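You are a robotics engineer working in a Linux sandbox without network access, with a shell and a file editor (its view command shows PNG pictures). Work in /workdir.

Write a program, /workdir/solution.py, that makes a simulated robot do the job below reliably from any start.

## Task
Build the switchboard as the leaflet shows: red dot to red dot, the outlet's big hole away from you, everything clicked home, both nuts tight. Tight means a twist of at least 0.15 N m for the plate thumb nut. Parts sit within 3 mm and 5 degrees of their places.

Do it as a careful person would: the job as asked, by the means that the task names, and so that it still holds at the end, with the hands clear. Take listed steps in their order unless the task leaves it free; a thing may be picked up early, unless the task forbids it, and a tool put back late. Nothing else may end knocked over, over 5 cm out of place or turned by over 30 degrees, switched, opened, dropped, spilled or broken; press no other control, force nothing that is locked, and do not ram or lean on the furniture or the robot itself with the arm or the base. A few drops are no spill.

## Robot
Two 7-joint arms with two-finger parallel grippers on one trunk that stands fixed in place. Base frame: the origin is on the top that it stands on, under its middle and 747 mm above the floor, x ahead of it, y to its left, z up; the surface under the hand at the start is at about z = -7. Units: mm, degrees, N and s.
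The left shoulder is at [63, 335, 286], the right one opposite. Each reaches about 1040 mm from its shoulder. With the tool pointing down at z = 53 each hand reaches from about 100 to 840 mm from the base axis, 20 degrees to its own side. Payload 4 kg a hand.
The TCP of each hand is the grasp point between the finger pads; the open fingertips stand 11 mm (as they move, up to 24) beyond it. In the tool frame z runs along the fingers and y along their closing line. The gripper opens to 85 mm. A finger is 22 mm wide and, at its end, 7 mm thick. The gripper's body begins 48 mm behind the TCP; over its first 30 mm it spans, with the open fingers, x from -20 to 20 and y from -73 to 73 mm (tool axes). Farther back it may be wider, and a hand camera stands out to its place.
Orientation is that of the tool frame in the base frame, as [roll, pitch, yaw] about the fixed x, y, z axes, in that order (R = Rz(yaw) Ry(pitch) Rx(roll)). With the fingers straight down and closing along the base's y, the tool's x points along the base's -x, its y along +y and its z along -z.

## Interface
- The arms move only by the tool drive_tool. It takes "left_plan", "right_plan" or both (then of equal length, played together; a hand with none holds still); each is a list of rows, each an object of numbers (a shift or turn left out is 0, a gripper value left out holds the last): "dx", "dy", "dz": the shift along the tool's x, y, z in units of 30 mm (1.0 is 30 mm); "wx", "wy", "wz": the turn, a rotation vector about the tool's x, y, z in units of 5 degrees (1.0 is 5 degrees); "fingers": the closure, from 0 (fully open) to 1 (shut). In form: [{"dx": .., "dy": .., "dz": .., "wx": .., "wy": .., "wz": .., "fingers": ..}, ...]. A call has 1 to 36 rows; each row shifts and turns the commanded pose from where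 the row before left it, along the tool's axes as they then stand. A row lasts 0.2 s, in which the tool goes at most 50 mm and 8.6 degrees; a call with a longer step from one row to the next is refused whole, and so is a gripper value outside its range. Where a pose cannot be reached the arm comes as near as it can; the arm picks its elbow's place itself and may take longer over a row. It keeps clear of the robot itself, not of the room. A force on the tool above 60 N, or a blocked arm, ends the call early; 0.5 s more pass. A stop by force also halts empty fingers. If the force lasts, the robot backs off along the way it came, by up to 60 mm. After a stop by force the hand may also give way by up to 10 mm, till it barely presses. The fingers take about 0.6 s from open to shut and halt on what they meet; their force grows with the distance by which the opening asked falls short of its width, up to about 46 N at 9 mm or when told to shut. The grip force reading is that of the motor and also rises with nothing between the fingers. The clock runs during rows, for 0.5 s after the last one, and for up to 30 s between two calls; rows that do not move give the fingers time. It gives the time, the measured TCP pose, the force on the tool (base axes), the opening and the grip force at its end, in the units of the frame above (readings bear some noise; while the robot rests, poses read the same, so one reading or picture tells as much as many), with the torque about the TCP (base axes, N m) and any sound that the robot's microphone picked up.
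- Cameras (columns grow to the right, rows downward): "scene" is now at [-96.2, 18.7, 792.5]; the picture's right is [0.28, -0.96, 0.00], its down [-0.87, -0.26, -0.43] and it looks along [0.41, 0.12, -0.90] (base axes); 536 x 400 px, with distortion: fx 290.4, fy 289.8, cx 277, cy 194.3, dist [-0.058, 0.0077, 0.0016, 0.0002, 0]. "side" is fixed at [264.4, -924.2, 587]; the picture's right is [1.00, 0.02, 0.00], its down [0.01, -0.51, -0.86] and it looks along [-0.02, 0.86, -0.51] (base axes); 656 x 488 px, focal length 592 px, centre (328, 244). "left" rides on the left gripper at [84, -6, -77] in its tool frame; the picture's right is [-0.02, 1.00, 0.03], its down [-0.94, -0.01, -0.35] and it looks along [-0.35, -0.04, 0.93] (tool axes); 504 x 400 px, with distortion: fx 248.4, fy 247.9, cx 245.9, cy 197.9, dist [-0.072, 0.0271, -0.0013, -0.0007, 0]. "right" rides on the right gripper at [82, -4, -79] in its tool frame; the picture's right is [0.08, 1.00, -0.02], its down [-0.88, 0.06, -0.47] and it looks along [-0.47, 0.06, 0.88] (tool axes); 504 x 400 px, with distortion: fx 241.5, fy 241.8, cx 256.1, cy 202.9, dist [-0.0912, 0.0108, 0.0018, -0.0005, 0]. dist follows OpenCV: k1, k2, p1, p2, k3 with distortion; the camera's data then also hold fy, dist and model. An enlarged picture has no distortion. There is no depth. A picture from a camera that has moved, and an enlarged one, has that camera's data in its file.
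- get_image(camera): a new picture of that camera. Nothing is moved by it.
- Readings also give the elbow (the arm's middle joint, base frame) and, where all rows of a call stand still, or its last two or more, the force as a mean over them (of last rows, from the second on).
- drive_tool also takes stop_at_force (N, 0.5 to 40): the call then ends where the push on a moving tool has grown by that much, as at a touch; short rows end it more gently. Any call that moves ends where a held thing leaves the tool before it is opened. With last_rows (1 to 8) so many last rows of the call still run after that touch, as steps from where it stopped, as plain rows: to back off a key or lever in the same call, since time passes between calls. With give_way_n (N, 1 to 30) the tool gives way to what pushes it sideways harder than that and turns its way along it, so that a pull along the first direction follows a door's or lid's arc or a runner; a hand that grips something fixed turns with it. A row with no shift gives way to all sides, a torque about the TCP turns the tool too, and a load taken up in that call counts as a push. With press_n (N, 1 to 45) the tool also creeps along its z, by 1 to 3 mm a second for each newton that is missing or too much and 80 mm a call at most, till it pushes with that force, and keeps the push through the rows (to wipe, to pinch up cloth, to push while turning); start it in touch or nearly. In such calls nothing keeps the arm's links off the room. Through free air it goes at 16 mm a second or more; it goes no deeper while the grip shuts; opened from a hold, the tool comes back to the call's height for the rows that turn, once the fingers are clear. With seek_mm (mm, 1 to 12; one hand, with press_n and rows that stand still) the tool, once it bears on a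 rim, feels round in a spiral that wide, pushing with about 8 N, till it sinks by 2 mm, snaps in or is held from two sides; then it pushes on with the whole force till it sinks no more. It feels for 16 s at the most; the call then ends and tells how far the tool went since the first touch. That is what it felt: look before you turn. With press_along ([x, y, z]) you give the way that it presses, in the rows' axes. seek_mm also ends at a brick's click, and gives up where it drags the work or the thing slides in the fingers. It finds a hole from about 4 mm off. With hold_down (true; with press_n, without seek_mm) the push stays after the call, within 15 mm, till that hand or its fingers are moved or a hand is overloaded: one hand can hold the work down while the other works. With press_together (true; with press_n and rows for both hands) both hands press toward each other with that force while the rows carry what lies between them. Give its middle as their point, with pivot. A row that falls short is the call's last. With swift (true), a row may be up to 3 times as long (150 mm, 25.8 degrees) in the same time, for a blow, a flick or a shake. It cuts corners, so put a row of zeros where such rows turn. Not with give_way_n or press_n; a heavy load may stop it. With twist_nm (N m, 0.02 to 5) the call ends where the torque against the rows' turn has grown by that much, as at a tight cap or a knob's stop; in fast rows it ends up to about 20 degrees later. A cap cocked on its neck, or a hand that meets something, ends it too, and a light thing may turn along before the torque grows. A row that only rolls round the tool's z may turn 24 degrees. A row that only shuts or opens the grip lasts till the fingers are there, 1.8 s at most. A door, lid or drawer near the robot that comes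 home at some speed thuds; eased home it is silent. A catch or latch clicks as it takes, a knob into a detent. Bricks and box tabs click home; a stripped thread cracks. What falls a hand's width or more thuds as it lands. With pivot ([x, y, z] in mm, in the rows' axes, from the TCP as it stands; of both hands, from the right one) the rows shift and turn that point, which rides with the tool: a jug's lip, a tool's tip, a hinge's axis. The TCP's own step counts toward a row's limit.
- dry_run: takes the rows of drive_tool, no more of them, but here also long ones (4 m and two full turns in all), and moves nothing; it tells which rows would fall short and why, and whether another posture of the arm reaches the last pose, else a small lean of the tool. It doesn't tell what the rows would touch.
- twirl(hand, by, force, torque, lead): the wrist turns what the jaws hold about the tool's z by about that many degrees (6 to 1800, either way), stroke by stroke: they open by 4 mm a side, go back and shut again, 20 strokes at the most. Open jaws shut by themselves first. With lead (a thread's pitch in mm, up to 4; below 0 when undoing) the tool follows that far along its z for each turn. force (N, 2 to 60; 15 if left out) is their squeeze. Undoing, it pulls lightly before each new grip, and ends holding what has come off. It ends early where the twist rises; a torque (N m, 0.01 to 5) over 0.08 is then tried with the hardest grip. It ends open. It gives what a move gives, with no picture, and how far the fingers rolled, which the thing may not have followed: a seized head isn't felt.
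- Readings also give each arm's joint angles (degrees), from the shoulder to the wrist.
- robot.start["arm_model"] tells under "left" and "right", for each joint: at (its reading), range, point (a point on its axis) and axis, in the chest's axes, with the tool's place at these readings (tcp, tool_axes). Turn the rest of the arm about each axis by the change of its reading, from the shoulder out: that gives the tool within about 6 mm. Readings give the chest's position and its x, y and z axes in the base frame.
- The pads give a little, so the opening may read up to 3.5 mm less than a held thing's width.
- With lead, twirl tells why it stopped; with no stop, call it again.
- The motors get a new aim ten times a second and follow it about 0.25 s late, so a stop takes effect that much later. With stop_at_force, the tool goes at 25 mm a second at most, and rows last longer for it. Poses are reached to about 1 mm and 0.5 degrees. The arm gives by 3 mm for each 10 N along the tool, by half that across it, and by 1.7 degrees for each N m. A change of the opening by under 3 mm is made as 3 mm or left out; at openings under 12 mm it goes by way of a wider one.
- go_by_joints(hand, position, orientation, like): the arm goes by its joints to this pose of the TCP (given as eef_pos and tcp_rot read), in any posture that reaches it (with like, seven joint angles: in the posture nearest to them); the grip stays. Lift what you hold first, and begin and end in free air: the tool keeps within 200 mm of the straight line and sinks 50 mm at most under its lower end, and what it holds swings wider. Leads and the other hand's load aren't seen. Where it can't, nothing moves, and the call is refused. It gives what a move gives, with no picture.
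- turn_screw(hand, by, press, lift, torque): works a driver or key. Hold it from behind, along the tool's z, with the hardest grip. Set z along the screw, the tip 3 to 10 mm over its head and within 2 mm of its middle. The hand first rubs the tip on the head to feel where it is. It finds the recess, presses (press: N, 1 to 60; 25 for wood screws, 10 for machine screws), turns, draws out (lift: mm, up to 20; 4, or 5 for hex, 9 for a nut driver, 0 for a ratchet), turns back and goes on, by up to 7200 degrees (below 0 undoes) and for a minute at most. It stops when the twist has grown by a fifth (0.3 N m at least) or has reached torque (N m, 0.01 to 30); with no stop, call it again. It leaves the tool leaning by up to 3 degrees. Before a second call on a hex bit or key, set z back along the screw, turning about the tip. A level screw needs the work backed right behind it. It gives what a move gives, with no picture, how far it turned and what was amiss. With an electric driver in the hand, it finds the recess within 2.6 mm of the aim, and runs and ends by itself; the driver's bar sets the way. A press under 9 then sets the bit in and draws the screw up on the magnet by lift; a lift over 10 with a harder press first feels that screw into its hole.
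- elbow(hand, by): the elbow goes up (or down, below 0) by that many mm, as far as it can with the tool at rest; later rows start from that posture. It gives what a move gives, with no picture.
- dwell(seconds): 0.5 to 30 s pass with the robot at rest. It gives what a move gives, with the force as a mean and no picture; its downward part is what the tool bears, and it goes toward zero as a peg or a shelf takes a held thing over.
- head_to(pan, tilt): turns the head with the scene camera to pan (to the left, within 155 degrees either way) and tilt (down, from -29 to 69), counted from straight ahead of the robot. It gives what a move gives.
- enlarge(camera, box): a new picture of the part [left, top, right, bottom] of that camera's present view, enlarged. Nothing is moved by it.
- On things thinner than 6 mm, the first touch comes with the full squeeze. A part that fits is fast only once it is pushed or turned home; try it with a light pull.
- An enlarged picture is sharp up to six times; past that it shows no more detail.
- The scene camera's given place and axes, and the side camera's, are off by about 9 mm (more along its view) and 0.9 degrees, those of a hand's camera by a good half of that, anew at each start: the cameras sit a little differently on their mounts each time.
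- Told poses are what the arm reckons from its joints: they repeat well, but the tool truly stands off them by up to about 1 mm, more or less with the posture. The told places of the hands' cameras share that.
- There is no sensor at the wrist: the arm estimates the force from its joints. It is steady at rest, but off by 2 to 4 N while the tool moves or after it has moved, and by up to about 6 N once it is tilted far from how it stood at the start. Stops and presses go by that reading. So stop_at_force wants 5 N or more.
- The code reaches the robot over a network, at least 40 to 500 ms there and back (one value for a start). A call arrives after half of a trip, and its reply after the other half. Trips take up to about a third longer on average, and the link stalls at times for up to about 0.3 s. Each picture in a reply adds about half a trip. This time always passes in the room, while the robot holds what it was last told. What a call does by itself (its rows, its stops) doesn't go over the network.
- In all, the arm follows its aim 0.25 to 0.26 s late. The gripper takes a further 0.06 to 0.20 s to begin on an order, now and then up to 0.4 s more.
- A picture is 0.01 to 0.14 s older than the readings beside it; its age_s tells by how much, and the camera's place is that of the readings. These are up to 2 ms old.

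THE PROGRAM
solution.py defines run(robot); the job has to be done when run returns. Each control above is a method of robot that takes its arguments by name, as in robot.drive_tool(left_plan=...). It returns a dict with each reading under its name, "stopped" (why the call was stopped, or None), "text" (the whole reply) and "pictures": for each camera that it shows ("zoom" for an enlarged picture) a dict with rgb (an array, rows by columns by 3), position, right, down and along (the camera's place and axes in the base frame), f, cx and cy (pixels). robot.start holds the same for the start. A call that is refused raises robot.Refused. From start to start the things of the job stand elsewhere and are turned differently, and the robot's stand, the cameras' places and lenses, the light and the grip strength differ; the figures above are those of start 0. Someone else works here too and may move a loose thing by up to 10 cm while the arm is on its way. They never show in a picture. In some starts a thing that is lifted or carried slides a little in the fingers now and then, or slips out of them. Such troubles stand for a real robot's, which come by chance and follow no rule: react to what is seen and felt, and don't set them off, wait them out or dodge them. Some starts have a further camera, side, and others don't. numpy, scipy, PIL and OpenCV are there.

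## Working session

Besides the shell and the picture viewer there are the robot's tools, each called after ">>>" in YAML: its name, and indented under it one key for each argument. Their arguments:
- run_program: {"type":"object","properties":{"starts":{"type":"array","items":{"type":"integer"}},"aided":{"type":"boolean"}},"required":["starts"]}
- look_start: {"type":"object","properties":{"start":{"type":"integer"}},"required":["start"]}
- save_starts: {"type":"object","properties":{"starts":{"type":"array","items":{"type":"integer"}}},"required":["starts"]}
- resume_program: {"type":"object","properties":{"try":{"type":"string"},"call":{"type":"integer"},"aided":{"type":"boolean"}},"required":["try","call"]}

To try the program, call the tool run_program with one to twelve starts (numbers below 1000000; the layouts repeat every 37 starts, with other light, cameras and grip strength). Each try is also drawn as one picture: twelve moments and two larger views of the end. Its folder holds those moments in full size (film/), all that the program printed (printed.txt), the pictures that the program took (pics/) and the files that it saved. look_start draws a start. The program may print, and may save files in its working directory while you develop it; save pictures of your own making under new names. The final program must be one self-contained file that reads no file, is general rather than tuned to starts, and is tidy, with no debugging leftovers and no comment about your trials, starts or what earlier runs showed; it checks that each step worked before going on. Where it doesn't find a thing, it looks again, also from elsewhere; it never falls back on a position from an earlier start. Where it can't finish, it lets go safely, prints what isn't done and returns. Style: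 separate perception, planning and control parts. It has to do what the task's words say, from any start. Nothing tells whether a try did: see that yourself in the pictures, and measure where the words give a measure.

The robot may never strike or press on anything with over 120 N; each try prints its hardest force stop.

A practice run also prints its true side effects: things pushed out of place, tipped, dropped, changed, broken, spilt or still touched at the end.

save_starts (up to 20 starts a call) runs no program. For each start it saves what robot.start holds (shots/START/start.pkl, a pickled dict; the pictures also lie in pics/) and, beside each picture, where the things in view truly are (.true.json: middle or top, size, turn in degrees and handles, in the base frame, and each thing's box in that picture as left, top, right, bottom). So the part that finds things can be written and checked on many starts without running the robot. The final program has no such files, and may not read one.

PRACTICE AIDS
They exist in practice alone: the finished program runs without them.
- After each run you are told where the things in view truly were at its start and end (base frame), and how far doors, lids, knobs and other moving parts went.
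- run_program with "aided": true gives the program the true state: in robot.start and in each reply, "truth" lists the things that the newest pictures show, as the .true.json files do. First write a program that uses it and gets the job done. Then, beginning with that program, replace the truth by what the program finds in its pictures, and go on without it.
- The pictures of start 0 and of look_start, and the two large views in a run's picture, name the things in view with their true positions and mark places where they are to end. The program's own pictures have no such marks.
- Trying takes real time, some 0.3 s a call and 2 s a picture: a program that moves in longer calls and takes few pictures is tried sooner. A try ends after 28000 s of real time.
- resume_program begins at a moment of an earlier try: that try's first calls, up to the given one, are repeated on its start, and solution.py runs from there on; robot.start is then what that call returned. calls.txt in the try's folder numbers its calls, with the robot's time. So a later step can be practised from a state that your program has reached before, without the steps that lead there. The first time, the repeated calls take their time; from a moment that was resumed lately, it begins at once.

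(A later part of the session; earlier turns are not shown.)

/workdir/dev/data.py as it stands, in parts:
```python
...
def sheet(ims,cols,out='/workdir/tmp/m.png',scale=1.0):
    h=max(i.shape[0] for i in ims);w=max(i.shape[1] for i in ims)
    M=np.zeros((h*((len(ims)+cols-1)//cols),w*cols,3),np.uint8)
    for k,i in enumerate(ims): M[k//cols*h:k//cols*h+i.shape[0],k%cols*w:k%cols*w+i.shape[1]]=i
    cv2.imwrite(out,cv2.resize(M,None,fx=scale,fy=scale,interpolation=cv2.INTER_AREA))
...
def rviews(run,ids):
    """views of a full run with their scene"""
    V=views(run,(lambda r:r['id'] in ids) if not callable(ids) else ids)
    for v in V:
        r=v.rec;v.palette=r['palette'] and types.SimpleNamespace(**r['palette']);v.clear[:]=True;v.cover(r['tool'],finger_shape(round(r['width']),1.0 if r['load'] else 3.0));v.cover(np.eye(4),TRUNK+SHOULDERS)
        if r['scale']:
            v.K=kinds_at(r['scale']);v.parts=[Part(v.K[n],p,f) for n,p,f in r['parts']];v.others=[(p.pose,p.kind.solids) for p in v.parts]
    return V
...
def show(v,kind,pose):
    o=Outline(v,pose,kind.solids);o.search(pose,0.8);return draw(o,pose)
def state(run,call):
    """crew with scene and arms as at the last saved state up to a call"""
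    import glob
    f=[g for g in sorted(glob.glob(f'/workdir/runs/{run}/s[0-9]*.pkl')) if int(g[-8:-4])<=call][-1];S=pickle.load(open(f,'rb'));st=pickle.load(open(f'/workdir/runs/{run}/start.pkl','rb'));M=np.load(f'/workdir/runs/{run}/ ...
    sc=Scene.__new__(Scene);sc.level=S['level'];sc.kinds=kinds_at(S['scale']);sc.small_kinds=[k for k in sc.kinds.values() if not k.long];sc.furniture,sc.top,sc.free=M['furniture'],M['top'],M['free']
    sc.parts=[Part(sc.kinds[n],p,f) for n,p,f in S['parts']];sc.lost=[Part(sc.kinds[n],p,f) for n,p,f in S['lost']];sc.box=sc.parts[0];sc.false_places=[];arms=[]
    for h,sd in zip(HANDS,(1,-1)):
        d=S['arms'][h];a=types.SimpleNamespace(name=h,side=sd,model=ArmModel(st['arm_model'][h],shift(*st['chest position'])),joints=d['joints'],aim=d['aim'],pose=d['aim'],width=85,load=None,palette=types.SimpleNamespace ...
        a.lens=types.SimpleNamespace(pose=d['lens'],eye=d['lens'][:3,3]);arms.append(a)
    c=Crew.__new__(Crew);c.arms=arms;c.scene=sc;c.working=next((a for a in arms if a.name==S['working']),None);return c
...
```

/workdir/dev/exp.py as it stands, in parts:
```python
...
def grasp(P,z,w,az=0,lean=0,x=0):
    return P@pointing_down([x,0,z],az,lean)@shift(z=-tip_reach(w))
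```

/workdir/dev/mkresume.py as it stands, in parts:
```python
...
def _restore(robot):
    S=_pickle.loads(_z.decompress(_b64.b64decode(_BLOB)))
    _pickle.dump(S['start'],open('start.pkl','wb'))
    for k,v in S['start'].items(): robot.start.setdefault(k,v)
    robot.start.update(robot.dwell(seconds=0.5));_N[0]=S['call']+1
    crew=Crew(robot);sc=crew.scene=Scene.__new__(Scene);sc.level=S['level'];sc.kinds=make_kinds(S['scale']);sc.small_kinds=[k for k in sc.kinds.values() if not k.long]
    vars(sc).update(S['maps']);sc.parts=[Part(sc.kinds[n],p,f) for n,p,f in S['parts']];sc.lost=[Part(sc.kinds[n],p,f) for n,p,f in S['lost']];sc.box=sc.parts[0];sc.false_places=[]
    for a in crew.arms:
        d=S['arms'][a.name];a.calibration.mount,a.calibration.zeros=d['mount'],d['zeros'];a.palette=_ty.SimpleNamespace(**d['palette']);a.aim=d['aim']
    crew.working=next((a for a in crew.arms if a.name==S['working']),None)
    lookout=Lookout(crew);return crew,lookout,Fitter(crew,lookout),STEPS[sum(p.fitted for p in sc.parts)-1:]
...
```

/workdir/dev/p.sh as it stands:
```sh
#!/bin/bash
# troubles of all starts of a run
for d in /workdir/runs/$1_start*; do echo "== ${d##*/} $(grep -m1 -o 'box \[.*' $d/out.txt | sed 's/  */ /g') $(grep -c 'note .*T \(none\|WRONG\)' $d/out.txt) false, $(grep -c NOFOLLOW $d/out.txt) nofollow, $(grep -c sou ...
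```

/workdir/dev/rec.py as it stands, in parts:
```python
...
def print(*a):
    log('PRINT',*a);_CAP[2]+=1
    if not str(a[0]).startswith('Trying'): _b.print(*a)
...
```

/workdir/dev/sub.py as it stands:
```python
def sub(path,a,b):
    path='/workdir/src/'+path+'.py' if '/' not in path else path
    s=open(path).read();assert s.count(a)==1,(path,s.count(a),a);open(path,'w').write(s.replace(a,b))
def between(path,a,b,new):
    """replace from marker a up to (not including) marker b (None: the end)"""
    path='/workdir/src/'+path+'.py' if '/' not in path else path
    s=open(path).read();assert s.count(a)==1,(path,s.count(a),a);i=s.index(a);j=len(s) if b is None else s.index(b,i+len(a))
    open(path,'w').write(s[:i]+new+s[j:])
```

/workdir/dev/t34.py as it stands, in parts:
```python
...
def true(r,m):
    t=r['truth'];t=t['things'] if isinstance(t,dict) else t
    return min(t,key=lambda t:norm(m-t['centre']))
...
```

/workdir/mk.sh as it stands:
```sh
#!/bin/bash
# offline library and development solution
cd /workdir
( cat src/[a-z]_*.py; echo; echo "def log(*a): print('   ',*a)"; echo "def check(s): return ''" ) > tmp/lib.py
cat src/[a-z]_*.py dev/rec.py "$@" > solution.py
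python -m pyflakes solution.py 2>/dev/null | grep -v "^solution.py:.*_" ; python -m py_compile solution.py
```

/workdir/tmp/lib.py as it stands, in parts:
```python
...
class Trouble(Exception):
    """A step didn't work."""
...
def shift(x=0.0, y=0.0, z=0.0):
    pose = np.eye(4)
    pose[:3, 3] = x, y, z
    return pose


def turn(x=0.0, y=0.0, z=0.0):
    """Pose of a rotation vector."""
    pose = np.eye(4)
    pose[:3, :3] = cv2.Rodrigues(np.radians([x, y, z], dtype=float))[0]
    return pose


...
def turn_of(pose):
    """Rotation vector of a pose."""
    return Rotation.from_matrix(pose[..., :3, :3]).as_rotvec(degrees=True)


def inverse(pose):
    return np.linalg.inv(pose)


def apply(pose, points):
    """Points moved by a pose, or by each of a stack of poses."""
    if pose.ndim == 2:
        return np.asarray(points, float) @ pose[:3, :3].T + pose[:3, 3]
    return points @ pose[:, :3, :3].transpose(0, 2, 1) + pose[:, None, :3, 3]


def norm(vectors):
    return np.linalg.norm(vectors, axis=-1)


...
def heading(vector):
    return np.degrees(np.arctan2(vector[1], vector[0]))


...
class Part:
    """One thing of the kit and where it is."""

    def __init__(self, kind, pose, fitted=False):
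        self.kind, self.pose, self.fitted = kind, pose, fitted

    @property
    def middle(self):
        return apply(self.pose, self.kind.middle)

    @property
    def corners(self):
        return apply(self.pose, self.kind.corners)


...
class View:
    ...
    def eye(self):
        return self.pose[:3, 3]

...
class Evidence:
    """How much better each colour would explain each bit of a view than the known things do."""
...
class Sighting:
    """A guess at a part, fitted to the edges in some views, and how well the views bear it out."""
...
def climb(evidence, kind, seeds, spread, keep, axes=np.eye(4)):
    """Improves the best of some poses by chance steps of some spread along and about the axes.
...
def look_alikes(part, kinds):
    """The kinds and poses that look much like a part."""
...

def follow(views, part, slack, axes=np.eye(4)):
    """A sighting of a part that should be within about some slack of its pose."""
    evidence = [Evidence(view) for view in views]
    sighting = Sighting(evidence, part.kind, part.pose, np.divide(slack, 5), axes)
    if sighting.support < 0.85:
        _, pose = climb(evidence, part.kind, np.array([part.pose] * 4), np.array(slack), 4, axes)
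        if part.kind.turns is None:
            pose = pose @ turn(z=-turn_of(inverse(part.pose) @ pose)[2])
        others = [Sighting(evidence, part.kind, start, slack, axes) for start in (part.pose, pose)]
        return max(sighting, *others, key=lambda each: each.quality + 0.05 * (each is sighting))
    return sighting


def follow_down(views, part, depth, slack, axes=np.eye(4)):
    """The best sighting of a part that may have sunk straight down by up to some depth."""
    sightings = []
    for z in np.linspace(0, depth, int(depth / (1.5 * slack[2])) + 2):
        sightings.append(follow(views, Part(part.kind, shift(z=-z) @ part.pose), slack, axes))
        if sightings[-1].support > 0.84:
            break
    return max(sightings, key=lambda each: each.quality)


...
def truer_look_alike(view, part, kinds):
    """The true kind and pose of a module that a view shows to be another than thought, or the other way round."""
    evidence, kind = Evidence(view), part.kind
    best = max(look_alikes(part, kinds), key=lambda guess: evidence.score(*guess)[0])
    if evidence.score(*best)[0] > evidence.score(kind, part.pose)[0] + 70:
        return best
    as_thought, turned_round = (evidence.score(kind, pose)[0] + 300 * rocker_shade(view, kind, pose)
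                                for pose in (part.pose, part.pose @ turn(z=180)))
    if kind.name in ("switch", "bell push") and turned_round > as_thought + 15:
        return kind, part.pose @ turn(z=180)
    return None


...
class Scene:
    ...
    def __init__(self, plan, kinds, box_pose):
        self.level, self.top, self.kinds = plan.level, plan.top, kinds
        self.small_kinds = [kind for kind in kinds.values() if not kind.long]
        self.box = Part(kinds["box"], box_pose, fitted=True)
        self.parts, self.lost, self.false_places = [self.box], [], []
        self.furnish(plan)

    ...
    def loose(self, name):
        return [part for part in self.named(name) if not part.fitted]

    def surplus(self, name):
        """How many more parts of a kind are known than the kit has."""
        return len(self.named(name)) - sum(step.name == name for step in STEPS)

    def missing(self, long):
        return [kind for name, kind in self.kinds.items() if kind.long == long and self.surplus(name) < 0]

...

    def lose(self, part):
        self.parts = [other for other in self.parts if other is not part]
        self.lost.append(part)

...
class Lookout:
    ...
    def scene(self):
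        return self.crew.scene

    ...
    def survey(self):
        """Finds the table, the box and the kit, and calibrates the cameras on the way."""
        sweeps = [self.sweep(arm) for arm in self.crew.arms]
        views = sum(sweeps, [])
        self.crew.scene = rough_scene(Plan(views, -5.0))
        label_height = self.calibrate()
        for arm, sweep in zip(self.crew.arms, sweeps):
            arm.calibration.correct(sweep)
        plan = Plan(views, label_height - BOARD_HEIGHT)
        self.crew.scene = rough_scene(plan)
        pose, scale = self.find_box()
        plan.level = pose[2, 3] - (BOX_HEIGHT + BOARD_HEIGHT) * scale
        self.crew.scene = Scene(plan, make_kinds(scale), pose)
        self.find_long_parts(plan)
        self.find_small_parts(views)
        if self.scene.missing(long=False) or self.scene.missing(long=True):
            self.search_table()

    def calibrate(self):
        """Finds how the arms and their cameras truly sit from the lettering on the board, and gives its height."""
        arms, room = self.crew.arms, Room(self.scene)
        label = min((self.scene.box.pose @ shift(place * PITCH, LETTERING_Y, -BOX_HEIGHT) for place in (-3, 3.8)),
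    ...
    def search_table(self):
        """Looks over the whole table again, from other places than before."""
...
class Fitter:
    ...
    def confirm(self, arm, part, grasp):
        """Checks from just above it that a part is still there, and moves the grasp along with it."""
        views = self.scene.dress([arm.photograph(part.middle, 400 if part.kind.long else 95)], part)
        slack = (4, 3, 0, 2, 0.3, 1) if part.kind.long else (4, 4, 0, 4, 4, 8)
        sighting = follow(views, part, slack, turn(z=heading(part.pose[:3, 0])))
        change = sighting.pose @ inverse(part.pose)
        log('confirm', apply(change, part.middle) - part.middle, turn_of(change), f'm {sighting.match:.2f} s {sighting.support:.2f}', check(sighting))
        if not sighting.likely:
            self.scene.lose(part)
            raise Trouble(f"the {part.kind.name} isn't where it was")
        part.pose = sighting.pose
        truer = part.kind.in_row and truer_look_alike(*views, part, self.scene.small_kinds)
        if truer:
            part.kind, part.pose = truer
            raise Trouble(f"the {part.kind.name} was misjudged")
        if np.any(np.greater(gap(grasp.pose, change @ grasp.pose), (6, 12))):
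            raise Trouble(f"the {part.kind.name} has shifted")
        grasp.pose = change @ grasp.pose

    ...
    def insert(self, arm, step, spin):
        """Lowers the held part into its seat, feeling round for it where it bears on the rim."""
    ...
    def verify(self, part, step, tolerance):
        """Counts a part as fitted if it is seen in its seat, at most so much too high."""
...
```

```bash
cd /workdir && export OMP_NUM_THREADS=1; cat > dev/t52.py <<'E'
from t34 import *
ims=[]
for v in rviews(sys.argv[1],list(map(int,sys.argv[2:]))):
    r=v.rec;p=Part(v.K[r['load'][0]],r['tool']@r['load'][1]);ax=turn(z=heading(r['tool'][:3,1])-90);T=true(r,p.middle)
    print(v.id,'prior err',p.middle-T['centre'])
    ims.append(show(v,p.kind,p.pose))
    for z in np.linspace(0,11,5):
        s=follow([v],Part(p.kind,shift(z=-z)@p.pose),(2,1,2,1,6,1),ax);print('  ',z,apply(s.pose,p.kind.middle)-T['centre'],f'm {s.match:.2f} s {s.support:.2f}')
    s=follow_down([v],p,11,(2,1,2,1,6,1),ax);ims.append(show(v,p.kind,s.pose))
sheet(ims,2)
E
python dev/t52.py 033_start18 818 903; grep -h " load " runs/0{25,33}_start*/out.txt | sed 's/\[ */[/g;s/  */ /g' | awk '{a=$4;b=$5;c=$6;gsub(/[][]/,"",a);gsub(/[][]/,"",c); if (a*a+b*b+c*c>2.2) print}' | cut -c1-120
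```

```text
818 prior err [-0.32  0.69 -0.93]
   0.0 [-1.42  8.28 -9.44] m 0.65 s 0.88
   2.75 [-0.36  1.88 -2.41] m 0.54 s 1.00
   5.5 [ -1.52  10.25 -12.57] m 0.66 s 0.89
   8.25 [-1.94  6.44 -9.76] m 0.55 s 0.78
   11.0 [ -2.36  11.29 -14.56] m 0.65 s 0.74
903 prior err [ 0.25 -2.81 -3.65]
   0.0 [  4.72 -10.04  -6.89] m 0.38 s 0.71
   2.75 [  1.88 -11.59  -7.21] m 0.35 s 0.64
   5.5 [  4.89 -12.16  -8.32] m 0.42 s 0.45
   8.25 [  1.03 -10.36  -6.52] m 0.39 s 0.70
   11.0 [  1.66 -12.83  -8.08] m 0.39 s 0.69
[1432 c712] load [0.5 -0.2 1.4] [-0.1 -1.1 -0. ] m 0.02 s 0.86 T [0.1 0.8 1.1] tilt 1
[1165 c545] load [1.1 0.3 1. ] [0. -2.1 0. ] m -0.00 s 0.89 T [0.1 1.6 1.4] tilt 1
[1720 c793] load [0.4 -0.1 2.3] [-0. 1.5 -0. ] m 0.01 s 0.92 T [0.7 -0.6 0.4] tilt 1
[914 c442] load [-0.8 0.4 2.8] [-0. -1.3 -0. ] m -0.05 s 0.98 T [0.1 0.2 -1. ] tilt 1
[1668 c939] load [0.3 0.2 4.5] [0.1 -2.5 -0. ] m -0.06 s 0.99 T [1. 1. -0.4] tilt 2
[1064 c551] load [-0.8 0. 8.3] [0.5 -3.1 -0.8] m -0.09 s 0.90 T [0.1 -0.1 -0.4] tilt 3
[1650 c790] load [1.8 -1.1 1.3] [1.6 3.7 -0.7] m 0.07 s 0.85 T [-1.2 2.4 -1.8] tilt 6
[1670 c801] load [-1. 0.7 -3. ] [-0.8 2.5 0.7] m 0.08 s 0.93 T [0.4 1.2 0.2] tilt 3
[1022 c491] load [1.3 0.3 3.7] [-0.1 1.5 0.1] m -0.12 s 1.00 T [0.3 -0.4 -0.1] tilt 1
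[1421 c667] load [0.8 0.1 1.6] [0. -1. -0.] m -0.06 s 1.00 T [-0.2 0.2 0.2] tilt 1
[1706 c818] load [-9. 0.5 6.9] [2.2 -9.8 0.8] m 0.65 s 0.88 T [-1.4 8.3 -9.4] tilt 0
[1853 c903] load [-5.6 3.8 5.9] [-0.7 -5.7 1.1] m 0.38 s 0.71 T [4.7 -10. -6.9] tilt 95
```

View /workdir/tmp/m.png

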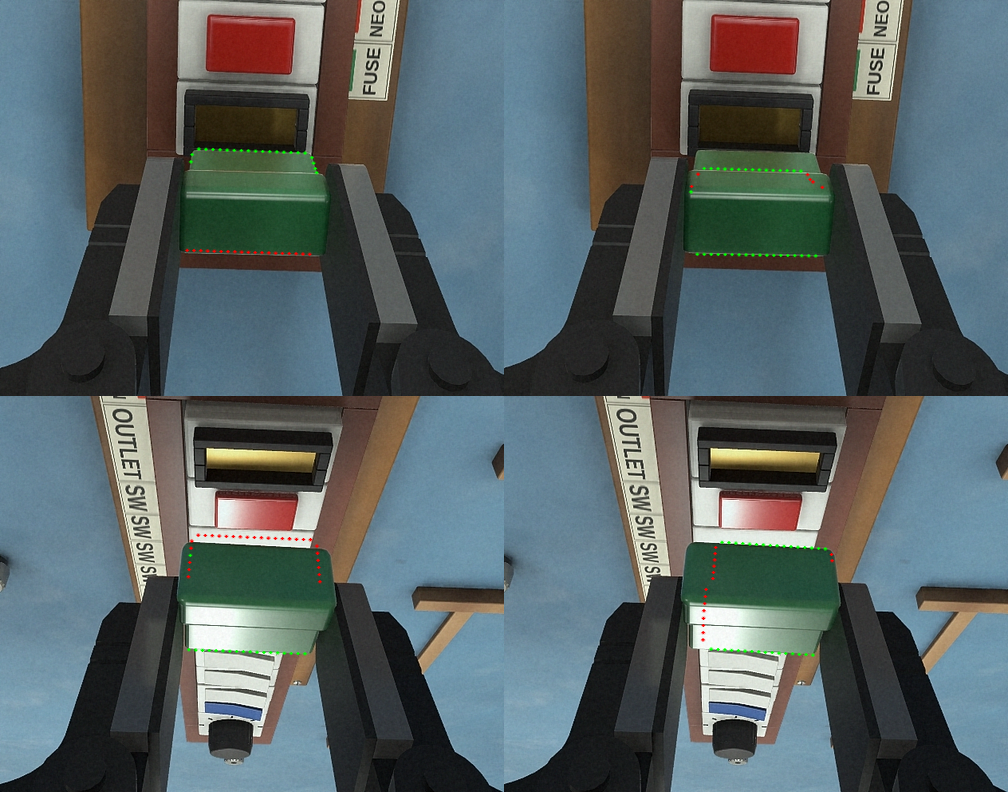

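```bash
cd /workdir && export OMP_NUM_THREADS=1 && cat > tmp/e.py <<'E'
import sys;sys.path.insert(0,'dev')
from sub import *
between('g_recognise','def follow(views','def follow_down','''def follow(views, part, slack, axes=np.eye(4)):
    """A sighting of a part that should be within about some slack of its pose. The farther off, the less it counts."""
    evidence = [Evidence(view) for view in views]
    sighting = Sighting(evidence, part.kind, part.pose, np.divide(slack, 5), axes)
    if sighting.support > 0.85:
        return sighting
    _, pose = climb(evidence, part.kind, np.array([part.pose] * 4), np.array(slack), 4, axes)
    if part.kind.turns is None:
        pose = pose @ turn(z=-turn_of(inverse(part.pose) @ pose)[2])
    others = [Sighting(evidence, part.kind, start, slack, axes) for start in (part.pose, pose)]
    for other in others:
        moved = (apply(other.pose, part.kind.middle) - part.middle) @ axes[:3, :3]
        other.quality -= min(0.05 + 0.02 * norm(moved / np.maximum(slack[:3], 1)) ** 2, 0.45)
    return max(sighting, *others, key=lambda each: each.quality)


''')
sub('g_recognise','''    evidence, kind = Evidence(view), part.kind
    best = max(look_alikes(part, kinds), key''','''    evidence, kind = Evidence(view), part.kind
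    kinds = kinds if part.pose[2, 2] > 0.9 else [kind]
    best = max(look_alikes(part, kinds), key''')
sub('g_recognise','''or the other way round."""
    evidence, kind''','''or the other way round.

    Only a face that looks up is lit well enough to tell the kind from one view.
    """
    evidence, kind''')
sub('h_scene','''        self.small_kinds = [kind for kind in kinds.values() if not kind.long]
''','')
sub('h_scene','''    def missing(self, long):''','''    @property
    def small_kinds(self):
        """The kinds of the small parts that are still to be fitted."""
        return [kind for name, kind in self.kinds.items()
                if not kind.long and len(self.loose(name)) > self.surplus(name)]

    def missing(self, long):''')
sub('h_scene','''    def lose(self, part):''','''    def reconsider(self, name):
        """Takes a module of which there is one too many, and whose face isn't up, for a missing one of its size."""
        kind = self.kinds[name]
        doubtful = [part for part in self.parts if not part.fitted and self.surplus(part.kind.name) > 0
                    and np.array_equal(part.kind.grip_size, kind.grip_size) and part.pose[2, 2] < 0.9]
        for part in doubtful[:1]:
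            part.kind = kind

    def lose(self, part):''')
sub('q_look','''            self.search_table()
        if not self.scene.loose(name):
            raise''','''            self.search_table()
        if not self.scene.loose(name):
            self.scene.reconsider(name)
        if not self.scene.loose(name):
            raise''')
sub('r_handle','''        if not sighting.likely:
            self.scene.lose(part)
        if not (sighting.likely and aside < 4 and above < tolerance):
            raise Trouble(f"the {step.name} isn't home")
''','''        if not sighting.likely or aside > 4:
            self.scene.lose(part)
            raise Trouble(f"the {step.name} isn't in its place")
        if above > tolerance:
            raise Trouble(f"the {step.name} isn't home")
''')
sub('r_handle','''            part.kind, part.pose = truer
            raise Trouble(f"the {part.kind.name} was misjudged")''','''            part.kind, part.pose = truer
            raise Trouble(f"the {grasp.kind.name} was misjudged")''')
sub('dev/mkresume.py',';sc.small_kinds=[k for k in sc.kinds.values() if not k.long]','')
sub('dev/data.py','sc.small_kinds=[k for k in sc.kinds.values() if not k.long];','')
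E
python tmp/e.py && ./mk.sh; python dev/t52.py 033_start18 818; grep -h " verify " runs/0{25,32,33}_start*/out.txt | awk '{print $4,$5,$6,$7,$9,$11}' | sort | awk '{printf "%s | ", $0} END {print ""}' | sed 's/grid 2.8/g/g; s/nut 2.2/n/g; s/plate 2.8/p/g'
cat > dev/t53.py <<'E'
from t34 import *
for run in sys.argv[1:]:
  E=[]
  for v in rviews(run,lambda r:r['tag'][0]=='check_load'):
    r=v.rec
    if r['width']<5 or not r['truth']: continue
    p=Part(v.K[r['load'][0]],r['tool']@r['load'][1]);ax=turn(z=heading(r['tool'][:3,1])-90)
    try: T=true(r,p.middle)
    except ValueError: continue
    s=follow_down([v],p,4 if p.kind.long else 11,(2,1,3,1,3,.5) if p.kind.long else (2,1,2,1,6,1),ax)
    e0,e=p.middle-T['centre'],apply(s.pose,p.kind.middle)-T['centre'];E.append((norm(e0[:2]),norm(e[:2])))
    if norm(e[:2])>1.5 or s.support<.8: print(run,v.id,p.kind.name,e0,e,f'm {s.match:.2f} s {s.support:.2f}')
  print(run,len(E),np.mean(E,0))
E
python dev/t53.py 033_start1{4,5,7} 025_start{5,10} > tmp/o1 2>&1 & python dev/t53.py 033_start1{8,9} 025_start{7,12,13} > tmp/o2 2>&1; wait; cat tmp/o1 tmp/o2
```

```text
818 prior err [-0.32  0.69 -0.93]
   0.0 [-0.33  0.76 -0.54] m 0.53 s 1.00
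   2.75 [-0.36  1.88 -2.41] m 0.54 s 1.00
   5.5 [ -1.52  10.25 -12.57] m 0.66 s 0.89
   8.25 [-1.94  6.44 -9.76] m 0.55 s 0.78
   11.0 [ -2.36  11.29 -14.56] m 0.65 s 0.74
cap 2.5 0.8 1.3 0.02 0.93 | carrier 0.8 13.7 0.6 0.65 0.64 | carrier 0.8 2.1 -11.7 -0.85 0.77 | carrier 0.8 5.1 1.7 0.66 0.74 | g 0.5 0.9 0.71 0.95 | g 0.7 0.2 0.70 0.92 | g 0.8 0.4 0.68 0.93 | g 0.8 0.4 0.70 0.95 | g 0.9 0.2 0.66 0.93 | g 0.9 0.8 0.62 0.92 | g 0.9 1.0 0.64 0.97 | g 0.9 1.0 0.68 0.97 | g 0.9 1.3 0.57 0.95 | g 1.1 0.5 0.59 0.92 | g 1.2 0.9 0.69 0.95 | g 1.2 1.2 0.76 0.95 | n 0.1 0.1 0.34 0.97 | n 0.1 0.3 0.26 0.96 | n 0.1 0.5 0.30 0.94 | n 0.1 0.6 0.37 0.97 | n 0.1 0.7 0.28 0.96 | n 0.2 -0.0 0.18 0.94 | n 0.2 0.2 0.39 0.99 | n 0.2 0.3 0.13 0.94 | n 0.2 0.3 0.29 0.94 | n 0.2 0.5 0.23 0.95 | n 0.2 0.6 0.27 0.94 | n 0.2 0.7 0.28 0.97 | n 0.2 0.7 0.35 0.97 | n 0.2 1.4 0.27 0.96 | n 0.2 1.9 0.37 0.96 | n 0.3 -0.1 0.27 0.99 | n 0.3 0.4 0.44 0.94 | n 0.3 0.8 0.27 0.97 | n 0.3 0.9 0.14 0.97 | n 0.3 1.1 0.27 0.99 | n 0.4 0.4 0.38 0.95 | n 0.4 0.7 0.24 0.95 | n 0.5 0.9 0.28 0.90 | n 0.8 0.5 0.28 0.94 | p 0.3 0.1 0.68 0.96 | p 0.4 0.5 0.74 0.99 | p 0.4 0.6 0.70 0.91 | p 0.8 0.0 0.71 0.95 | p 0.9 -0.1 0.74 0.98 | p 1.0 -0.0 0.70 0.97 | p 1.0 0.5 0.69 0.85 | p 1.1 1.3 0.72 0.96 | p 1.2 -0.9 0.72 0.89 | p 1.2 0.1 0.69 0.93 | p 1.4 0.4 0.71 0.85 | p 1.4 0.8 0.67 0.95 | 
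033_start14 16 [0.5  0.52]
033_start15 790 plate [-0.24  0.88 -0.5 ] [-1.21  2.43 -1.8 ] m 0.07 s 0.85
033_start15 18 [0.68 0.74]
033_start17 16 [0.37 0.37]
025_start5 16 [0.63 0.61]
025_start10 16 [0.57 0.57]
033_start18 862 carrier [ 0.32 -1.94 -3.5 ] [ 0.09 -2.34 -3.07] m 0.74 s 0.72
033_start18 903 carrier [ 0.25 -2.81 -3.65] [  0.08  -3.04 -14.11] m 0.15 s 0.67
033_start18 19 [0.83 0.8 ]
033_start19 16 [0.49 0.42]
025_start7 699 plate [ 0.34 -1.91 -0.9 ] [ 0.29 -1.92 -0.82] m 0.12 s 0.95
025_start7 709 plate [ 0.82 -2.41 -0.71] [ 0.87 -2.41 -0.97] m 0.15 s 0.94
025_start7 17 [0.69 0.7 ]
025_start12 545 switch [-0.16  0.63  2.53] [0.14 1.58 1.36] m -0.00 s 0.89
025_start12 16 [0.47 0.52]
025_start13 873 switch [-0.22  1.42 -0.68] [-0.27  1.56  0.08] m -0.01 s 0.79
025_start13 17 [0.72 0.69]
```

```bash
cd /workdir && export OMP_NUM_THREADS=1 && python -c "
import sys;sys.path.insert(0,'dev')
from sub import *
sub('r_handle','self.verify(part, step, 2.2)','self.verify(part, step, 2.8)')" && ./mk.sh; cp -r src tmp/src_034; df -h /workdir | tail -1; du -sh runs
```

```text
/dev/vda        252G  6.2G   76G   8% /
4.7G	runs
```

>>> run_program:
  starts: [53,55,37,38,39,40,41,42]
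  aided: true

```text
start 53: the program ran to its end; ended at 1967 s after 897 calls; force stops 0; side effects: none; picture: runs/034_start53/film.png
truly, at the start (base frame, mm): module grid middle [435.0, 60.0, 6.0], turned -89.0 degrees; face plate middle [426.0, -325.0, 3.0], turned 85.0 degrees; fuse module middle [72.0, 198.0, 3.0], turned -63.0 degrees; indicator module middle [301.0, 175.0, 3.0], turned 64.0 degrees; outlet module middle [344.0, 104.0, 6.0], turned 170.0 degrees; switch module middle [331.0, -531.0, 3.0], turned -107.0 degrees; switch module middle [173.0, -519.0, 3.0], turned 55.0 degrees; switch module middle [373.0, 33.0, 3.0], turned -13.0 degrees; switch module middle [353.0, 337.0, 3.0], turned 125.0 degrees; switch module middle [222.0, 336.0, 3.0], turned 100.0 degrees; bell push module middle [130.0, -402.0, 3.0], turned 112.0 degrees; fan regulator module middle [334.0, -469.0, 11.0], turned -80.0 degrees; fuse carrier middle [132.0, -197.0, -1.0], turned -139.0 degrees; regulator cap middle [511.0, 138.0, 0.0], turned 142.0 degrees; plate thumb nut middle [221.0, -504.0, 0.0], turned -76.0 degrees; plate thumb nut middle [174.0, -302.0, 0.0], turned 68.0 degrees
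truly, at the end (base frame, mm): module grid middle [300.0, -160.0, 39.0], turned -89.0 degrees; face plate middle [300.0, -159.0, 47.0], turned 91.0 degrees; fuse module middle [298.0, -37.0, 45.0], turned -89.0 degrees; indicator module middle [298.0, -59.0, 44.0], turned -89.0 degrees; outlet module middle [299.0, -93.0, 42.0], turned -89.0 degrees; switch module middle [300.0, -148.0, 44.0], turned -89.0 degrees; switch module middle [301.0, -171.0, 45.0], turned -89.0 degrees; switch module middle [300.0, -126.0, 44.0], turned -89.0 degrees; switch module middle [301.0, -193.0, 44.0], turned -89.0 degrees; switch module middle [302.0, -215.0, 44.0], turned -89.0 degrees; bell push module middle [302.0, -238.0, 45.0], turned -89.0 degrees; fan regulator module middle [302.0, -271.0, 47.0], turned 91.0 degrees; fuse carrier middle [298.0, -37.0, 67.0], turned 91.0 degrees; regulator cap middle [302.0, -271.0, 64.0], turned 117.0 degrees; plate thumb nut middle [304.0, -318.0, 58.0], turned -134.0 degrees; plate thumb nut middle [296.0, 1.0, 58.0], turned -81.0 degrees
The switchboard is built.

start 55: the program ran to its end; ended at 2015 s after 972 calls; force stops 0; side effects: none; picture: runs/034_start55/film.png
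truly, at the start (base frame, mm): module grid middle [437.0, -31.0, 13.0], turned -86.0 degrees; face plate middle [447.0, -466.0, 13.0], turned -83.0 degrees; fuse module middle [68.0, -99.0, 10.0], turned 6.0 degrees; indicator module middle [334.0, 214.0, 10.0], turned 33.0 degrees; outlet module middle [165.0, 59.0, 14.0], turned 70.0 degrees; switch module middle [264.0, -9.0, 10.0], turned -54.0 degrees; switch module middle [119.0, -661.0, 10.0], turned 174.0 degrees; switch module middle [399.0, -775.0, 10.0], turned -99.0 degrees; switch module middle [136.0, -184.0, 10.0], turned -66.0 degrees; switch module middle [163.0, -57.0, 10.0], turned -64.0 degrees; bell push module middle [534.0, -369.0, 10.0], turned -45.0 degrees; fan regulator module middle [248.0, -525.0, 19.0], turned -35.0 degrees; fuse carrier middle [367.0, -578.0, 6.0], turned 77.0 degrees; regulator cap middle [251.0, -744.0, 7.0], turned 11.0 degrees; plate thumb nut middle [164.0, -333.0, 7.0], turned -19.0 degrees; plate thumb nut middle [347.0, -699.0, 7.0], turned -156.0 degrees
truly, at the end (base frame, mm): module grid middle [297.0, -276.0, 47.0], turned -85.0 degrees; face plate middle [297.0, -276.0, 54.0], turned -85.0 degrees; fuse module middle [286.0, -155.0, 52.0], turned -85.0 degrees; indicator module middle [288.0, -177.0, 51.0], turned -85.0 degrees; outlet module middle [291.0, -210.0, 50.0], turned -85.0 degrees; switch module middle [298.0, -287.0, 52.0], turned -85.0 degrees; switch module middle [300.0, -309.0, 52.0], turned -85.0 degrees; switch module middle [302.0, -331.0, 52.0], turned -85.0 degrees; switch module middle [294.0, -243.0, 52.0], turned -85.0 degrees; switch module middle [296.0, -265.0, 52.0], turned -85.0 degrees; bell push module middle [304.0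, -353.0, 52.0], turned -85.0 degrees; fan regulator module middle [307.0, -386.0, 55.0], turned -85.0 degrees; fuse carrier middle [286.0, -155.0, 74.0], turned 95.0 degrees; regulator cap middle [307.0, -386.0, 71.0], turned -11.0 degrees; plate thumb nut middle [282.0, -118.0, 65.0], turned -48.0 degrees; plate thumb nut middle [311.0, -434.0, 65.0], turned -48.0 degrees
The switchboard is built.

start 37: the program ran to its end; ended at 2381 s after 1071 calls; force stops 0; side effects: none; picture: runs/034_start37/film.png
truly, at the start (base frame, mm): module grid middle [398.0, 291.0, 7.0], turned -84.0 degrees; face plate middle [507.0, -232.0, 3.0], turned -86.0 degrees; fuse module middle [347.0, -274.0, 5.0], turned -163.0 degrees; indicator module middle [8.0, 158.0, 5.0], turned 34.0 degrees; outlet module middle [194.0, 594.0, 8.0], turned 123.0 degrees; switch module middle [258.0, 395.0, 5.0], turned 170.0 degrees; switch module middle [295.0, 465.0, 5.0], turned 169.0 degrees; switch module middle [164.0, 242.0, 5.0], turned -48.0 degrees; switch module middle [121.0, 524.0, 5.0], turned 70.0 degrees; switch module middle [418.0, -401.0, 5.0], turned 13.0 degrees; bell push module middle [345.0, -388.0, 5.0], turned 84.0 degrees; fan regulator module middle [280.0, -197.0, 14.0], turned 50.0 degrees; fuse carrier middle [194.0, -285.0, 0.0], turned 66.0 degrees; regulator cap middle [269.0, -283.0, 1.0], turned 23.0 degrees; plate thumb nut middle [211.0, 310.0, 1.0], turned 32.0 degrees; plate thumb nut middle [125.0, -137.0, 1.0], turned -67.0 degrees
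truly, at the end (base frame, mm): module grid middle [283.0, 62.0, 44.0], turned -84.0 degrees; face plate middle [283.0, 62.0, 52.0], turned -84.0 degrees; fuse module middle [269.0, 191.0, 49.0], turned 96.0 degrees; indicator module middle [271.0, 168.0, 48.0], turned 96.0 degrees; outlet module middle [275.0, 132.0, 47.0], turned -84.0 degrees; switch module middle [282.0, 73.0, 49.0], turned -83.0 degrees; switch module middle [284.0, 50.0, 49.0], turned -84.0 degrees; switch module middle [279.0, 97.0, 49.0], turned -84.0 degrees; switch module middle [290.0, 3.0, 49.0], turned -84.0 degrees; switch module middle [287.0, 26.0, 49.0], turned -84.0 degrees; bell push module middle [292.0, -21.0, 49.0], turned -84.0 degrees; fan regulator module middle [296.0, -56.0, 52.0], turned 96.0 degrees; fuse carrier middle [269.0, 191.0, 73.0], turned 96.0 degrees; regulator cap middle [296.0, -56.0, 70.0], turned 72.0 degrees; plate thumb nut middle [264.0, 230.0, 64.0], turned -23.0 degrees; plate thumb nut middle [302.0, -107.0, 64.0], turned -104.0 degrees
The switchboard is built.

start 38: the program ran to its end; ended at 2303 s after 968 calls; force stops 0; side effects: none; picture: runs/034_start38/film.png
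truly, at the start (base frame, mm): module grid middle [441.0, 146.0, 2.0], turned 105.0 degrees; face plate middle [477.0, -331.0, 4.0], turned -95.0 degrees; fuse module middle [212.0, 130.0, 1.0], turned -81.0 degrees; indicator module middle [338.0, -553.0, 1.0], turned -10.0 degrees; outlet module middle [245.0, 311.0, 5.0], turned 178.0 degrees; switch module middle [45.0, 97.0, 1.0], turned -63.0 degrees; switch module middle [160.0, 240.0, 1.0], turned 164.0 degrees; switch module middle [208.0, -487.0, 1.0], turned 61.0 degrees; switch module middle [188.0, -112.0, 1.0], turned -21.0 degrees; switch module middle [390.0, -509.0, 1.0], turned 87.0 degrees; bell push module middle [102.0, -485.0, 1.0], turned 148.0 degrees; fan regulator module middle [303.0, -435.0, 10.0], turned 122.0 degrees; fuse carrier middle [399.0, -335.0, -3.0], turned 117.0 degrees; regulator cap middle [351.0, 177.0, -2.0], turned -171.0 degrees; plate thumb nut middle [137.0, -48.0, -2.0], turned -32.0 degrees; plate thumb nut middle [292.0, -368.0, -2.0], turned 17.0 degrees
truly, at the end (base frame, mm): module grid middle [318.0, -113.0, 38.0], turned -84.0 degrees; face plate middle [318.0, -114.0, 45.0], turned -84.0 degrees; fuse module middle [305.0, 8.0, 43.0], turned -84.0 degrees; indicator module middle [308.0, -14.0, 42.0], turned -84.0 degrees; outlet module middle [311.0, -47.0, 41.0], turned -84.0 degrees; switch module middle [317.0, -102.0, 43.0], turned -84.0 degrees; switch module middle [324.0, -169.0, 43.0], turned -84.0 degrees; switch module middle [319.0, -125.0, 43.0], turned -84.0 degrees; switch module middle [315.0, -80.0, 43.0], turned -84.0 degrees; switch module middle [322.0, -147.0, 43.0], turned -84.0 degrees; bell push module middle [326.0, -191.0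, 43.0], turned -84.0 degrees; fan regulator module middle [330.0, -224.0, 46.0], turned -84.0 degrees; fuse carrier middle [305.0, 8.0, 65.0], turned 97.0 degrees; regulator cap middle [330.0, -224.0, 63.0], turned -166.0 degrees; plate thumb nut middle [300.0, 45.0, 57.0], turned 10.0 degrees; plate thumb nut middle [335.0, -272.0, 57.0], turned 89.0 degrees
The switchboard is built.

start 39: the program ran to its end; ended at 2457 s after 1079 calls; force stops 0; side effects: none; picture: runs/034_start39/film.png
truly, at the start (base frame, mm): module grid middle [416.0, -18.0, 3.0], turned -108.0 degrees; face plate middle [443.0, 481.0, 6.0], turned 102.0 degrees; fuse module middle [254.0, -238.0, 3.0], turned -31.0 degrees; indicator module middle [401.0, 795.0, 3.0], turned 76.0 degrees; outlet module middle [135.0, 509.0, 7.0], turned -88.0 degrees; switch module middle [298.0, -114.0, 3.0], turned 161.0 degrees; switch module middle [332.0, 544.0, 3.0], turned -25.0 degrees; switch module middle [180.0, 378.0, 3.0], turned -159.0 degrees; switch module middle [119.0, 639.0, 3.0], turned 153.0 degrees; switch module middle [288.0, 631.0, 3.0], turned 157.0 degrees; bell push module middle [307.0, -33.0, 3.0], turned 52.0 degrees; fan regulator module middle [124.0, 24.0, 13.0], turned -141.0 degrees; fuse carrier middle [140.0, -239.0, -1.0], turned -108.0 degrees; regulator cap middle [170.0, 149.0, 0.0], turned 102.0 degrees; plate thumb nut middle [202.0, -56.0, 0.0], turned -73.0 degrees; plate thumb nut middle [133.0, 284.0, 0.0], turned -40.0 degrees
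truly, at the end (base frame, mm): module grid middle [297.0, 265.0, 43.0], turned -96.0 degrees; face plate middle [297.0, 265.0, 51.0], turned -96.0 degrees; fuse module middle [312.0, 397.0, 49.0], turned 84.0 degrees; indicator module middle [309.0, 373.0, 48.0], turned 84.0 degrees; outlet module middle [305.0, 337.0, 46.0], turned -96.0 degrees; switch module middle [296.0, 253.0, 49.0], turned -96.0 degrees; switch module middle [301.0, 301.0, 49.0], turned -96.0 degrees; switch module middle [291.0, 205.0, 49.0], turned -96.0 degrees; switch module middle [293.0, 229.0, 49.0], turned -96.0 degrees; switch module middle [298.0, 277.0, 49.0], turned -96.0 degrees; bell push module middle [288.0, 181.0, 49.0], turned -96.0 degrees; fan regulator module middle [284.0, 145.0, 52.0], turned -96.0 degrees; fuse carrier middle [312.0, 397.0, 73.0], turned 84.0 degrees; regulator cap middle [284.0, 145.0, 70.0], turned 100.0 degrees; plate thumb nut middle [277.0, 93.0, 64.0], turned -109.0 degrees; plate thumb nut middle [315.0, 437.0, 64.0], turned -64.0 degrees
The switchboard is built.

start 40: the program ran to its end; ended at 1963 s after 965 calls; force stops 0; side effects: none; picture: runs/034_start40/film.png
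truly, at the start (base frame, mm): module grid middle [440.0, 345.0, 9.0], turned -95.0 degrees; face plate middle [400.0, -112.0, 7.0], turned 86.0 degrees; fuse module middle [268.0, -120.0, 7.0], turned -86.0 degrees; indicator module middle [520.0, 391.0, 7.0], turned -64.0 degrees; outlet module middle [150.0, -281.0, 11.0], turned -134.0 degrees; switch module middle [170.0, 138.0, 7.0], turned -105.0 degrees; switch module middle [265.0, 491.0, 7.0], turned 138.0 degrees; switch module middle [311.0, 614.0, 7.0], turned -115.0 degrees; switch module middle [290.0, 427.0, 7.0], turned 101.0 degrees; switch module middle [159.0, 410.0, 7.0], turned 73.0 degrees; bell push module middle [386.0, -344.0, 7.0], turned 147.0 degrees; fan regulator module middle [158.0, 550.0, 17.0], turned 166.0 degrees; fuse carrier middle [106.0, 186.0, 3.0], turned 23.0 degrees; regulator cap middle [144.0, -137.0, 4.0], turned -77.0 degrees; plate thumb nut middle [95.0, 44.0, 4.0], turned -167.0 degrees; plate thumb nut middle [269.0, -258.0, 4.0], turned 138.0 degrees
truly, at the end (base frame, mm): module grid middle [292.0, 169.0, 48.0], turned -97.0 degrees; face plate middle [292.0, 168.0, 57.0], turned 83.0 degrees; fuse module middle [308.0, 305.0, 54.0], turned -97.0 degrees; indicator module middle [305.0, 280.0, 53.0], turned -97.0 degrees; outlet module middle [301.0, 243.0, 51.0], turned -96.0 degrees; switch module middle [296.0, 206.0, 54.0], turned -96.0 degrees; switch module middle [290.0, 156.0, 54.0], turned -96.0 degrees; switch module middle [287.0, 132.0, 54.0], turned -97.0 degrees; switch module middle [293.0, 181.0, 54.0], turned -97.0 degrees; switch module middle [285.0, 107.0, 54.0], turned -97.0 degrees; bell push module middle [282.0, 82.0, 54.0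], turned -97.0 degrees; fan regulator module middle [277.0, 45.0, 57.0], turned 83.0 degrees; fuse carrier middle [308.0, 305.0, 79.0], turned 82.0 degrees; regulator cap middle [277.0, 45.0, 76.0], turned -54.0 degrees; plate thumb nut middle [312.0, 345.0, 69.0], turned 72.0 degrees; plate thumb nut middle [270.0, -8.0, 69.0], turned 116.0 degrees
The switchboard is built.

start 41: the program ran to its end; ended at 1974 s after 896 calls; force stops 0; side effects: none; picture: runs/034_start41/film.png
truly, at the start (base frame, mm): module grid middle [476.0, 125.0, 6.0], turned 83.0 degrees; face plate middle [518.0, -555.0, 6.0], turned 99.0 degrees; fuse module middle [329.0, -499.0, 8.0], turned 10.0 degrees; indicator module middle [364.0, 52.0, 8.0], turned -95.0 degrees; outlet module middle [126.0, -24.0, 11.0], turned 104.0 degrees; switch module middle [78.0, 116.0, 8.0], turned -125.0 degrees; switch module middle [196.0, 124.0, 8.0], turned -1.0 degrees; switch module middle [126.0, 187.0, 8.0], turned -168.0 degrees; switch module middle [282.0, -580.0, 8.0], turned -123.0 degrees; switch module middle [411.0, -177.0, 8.0], turned -3.0 degrees; bell push module middle [362.0, 190.0, 8.0], turned 29.0 degrees; fan regulator module middle [196.0, -501.0, 17.0], turned -10.0 degrees; fuse carrier middle [228.0, -576.0, 3.0], turned 17.0 degrees; regulator cap middle [318.0, -624.0, 4.0], turned -1.0 degrees; plate thumb nut middle [184.0, -262.0, 4.0], turned -87.0 degrees; plate thumb nut middle [187.0, -165.0, 4.0], turned -117.0 degrees
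truly, at the end (base frame, mm): module grid middle [323.0, -209.0, 48.0], turned -85.0 degrees; face plate middle [323.0, -209.0, 56.0], turned 95.0 degrees; fuse module middle [310.0, -74.0, 54.0], turned -85.0 degrees; indicator module middle [312.0, -99.0, 53.0], turned -85.0 degrees; outlet module middle [316.0, -136.0, 51.0], turned -85.0 degrees; switch module middle [326.0, -246.0, 54.0], turned -85.0 degrees; switch module middle [322.0, -197.0, 54.0], turned -85.0 degrees; switch module middle [329.0, -270.0, 54.0], turned -84.0 degrees; switch module middle [324.0, -221.0, 54.0], turned -84.0 degrees; switch module middle [319.0, -172.0, 54.0], turned -85.0 degrees; bell push module middle [331.0, -295.0, 54.0], turned -85.0 degrees; fan regulator module middle [334.0, -331.0, 57.0], turned -85.0 degrees; fuse carrier middle [310.0, -74.0, 78.0], turned -85.0 degrees; regulator cap middle [334.0, -331.0, 75.0], turned -29.0 degrees; plate thumb nut middle [338.0, -384.0, 69.0], turned 15.0 degrees; plate thumb nut middle [307.0, -34.0, 69.0], turned 176.0 degrees
The switchboard is built.

start 42: the program ran to its end; ended at 2187 s after 970 calls; force stops 0; side effects: none; picture: runs/034_start42/film.png
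truly, at the start (base frame, mm): module grid middle [443.0, 157.0, 13.0], turned -91.0 degrees; face plate middle [466.0, -251.0, 13.0], turned -95.0 degrees; fuse module middle [77.0, 217.0, 11.0], turned 55.0 degrees; indicator module middle [325.0, -338.0, 11.0], turned 52.0 degrees; outlet module middle [519.0, 150.0, 14.0], turned 148.0 degrees; switch module middle [139.0, -51.0, 11.0], turned -112.0 degrees; switch module middle [204.0, 364.0, 11.0], turned -26.0 degrees; switch module middle [261.0, 321.0, 11.0], turned -146.0 degrees; switch module middle [241.0, -495.0, 11.0], turned 147.0 degrees; switch module middle [309.0, -423.0, 11.0], turned -150.0 degrees; bell push module middle [297.0, 233.0, 11.0], turned -77.0 degrees; fan regulator module middle [97.0, -236.0, 20.0], turned -179.0 degrees; fuse carrier middle [186.0, -379.0, 6.0], turned -178.0 degrees; regulator cap middle [179.0, -213.0, 7.0], turned -176.0 degrees; plate thumb nut middle [215.0, -140.0, 7.0], turned -135.0 degrees; plate thumb nut middle [166.0, 190.0, 7.0], turned 116.0 degrees
truly, at the end (base frame, mm): module grid middle [316.0, -58.0, 49.0], turned -87.0 degrees; face plate middle [316.0, -57.0, 58.0], turned -87.0 degrees; fuse module middle [311.0, 73.0, 55.0], turned -87.0 degrees; indicator module middle [312.0, 49.0, 54.0], turned 93.0 degrees; outlet module middle [313.0, 13.0, 53.0], turned -87.0 degrees; switch module middle [315.0, -22.0, 55.0], turned -87.0 degrees; switch module middle [320.0, -117.0, 55.0], turned -87.0 degrees; switch module middle [316.0, -46.0, 55.0], turned -87.0 degrees; switch module middle [318.0, -93.0, 55.0], turned -87.0 degrees; switch module middle [317.0, -69.0, 55.0], turned -87.0 degrees; bell push module middle [321.0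, -140.0, 55.0], turned -88.0 degrees; fan regulator module middle [322.0, -176.0, 58.0], turned -87.0 degrees; fuse carrier middle [311.0, 73.0, 79.0], turned -87.0 degrees; regulator cap middle [322.0, -176.0, 76.0], turned -146.0 degrees; plate thumb nut middle [324.0, -226.0, 70.0], turned 71.0 degrees; plate thumb nut middle [307.0, 112.0, 70.0], turned -47.0 degrees
The switchboard is built.
```

```bash
cd /workdir; dev/p.sh 034; grep -h END runs/034*/out.txt | cut -c1-60; ls runs/034_start42 | grep -v "^v0\|^s0\|^v1"; cat runs/034_start42/printed.txt | head
```

```text
== 034_start37 box [282.4 62.1 39. ] -83.59 0.9995 0.89 0 false, 0 nofollow, 1 sought
[631 c340] the fuse slipped in the right hand.
== 034_start38 box [ 317.6 -113.5 33.4] -83.8 0.9397 0.98 0 false, 0 nofollow, 2 sought
[1452 c733] the regulator isn't where it was.
== 034_start39 box [295.9 264.7 38.9] -96.15 1.0219 0.92 0 false, 0 nofollow, 4 sought
[1002 c503] the switch slipped in the left hand.
[1150 c583] the switch isn't where it was.
[1320 c663] the switch slipped in the left hand.
[1688 c853] the plate slipped in the left hand.
== 034_start40 box [291.1 168.7 43.7] -96.72 1.0496 0.96 0 false, 0 nofollow, 1 sought
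[960 c552] the switch slipped in the left hand.
[990 c572] the switch slipped in the left hand.
== 034_start41 box [ 322.7 -209. 43.4] -84.93 1.0358 0.96 0 false, 0 nofollow, 0 sought
== 034_start42 box [315.7 -56.7 45.6] -87.23 0.9984 0.93 0 false, 20 nofollow, 3 sought
== 034_start53 box [ 299.9 -158.9 35.3] -88.57 0.9408 0.92 0 false, 0 nofollow, 0 sought
== 034_start55 box [ 295.6 -276.5 41.6] -84.6 0.9328 0.9 0 false, 0 nofollow, 8 sought
[585 c328] the fuse slipped in the right hand.
[624 c354] the fuse isn't where it was.
[2381 c1071] END rss 267 cpu 114
[2302 c968] END rss 265 cpu 110
[2457 c1079] END rss 257 cpu 118
[1963 c965] END rss 250 cpu 104
[1974 c896] END rss 258 cpu 102
[2187 c970] END rss 286 cpu 108
[1967 c897] END rss 291 cpu 102
[2015 c972] END rss 276 cpu 115
calls.txt
film
film.png
maps.npz
out.txt
pics
printed.txt
solution.py
start.pkl
views.pkl
The switchboard is built.
```

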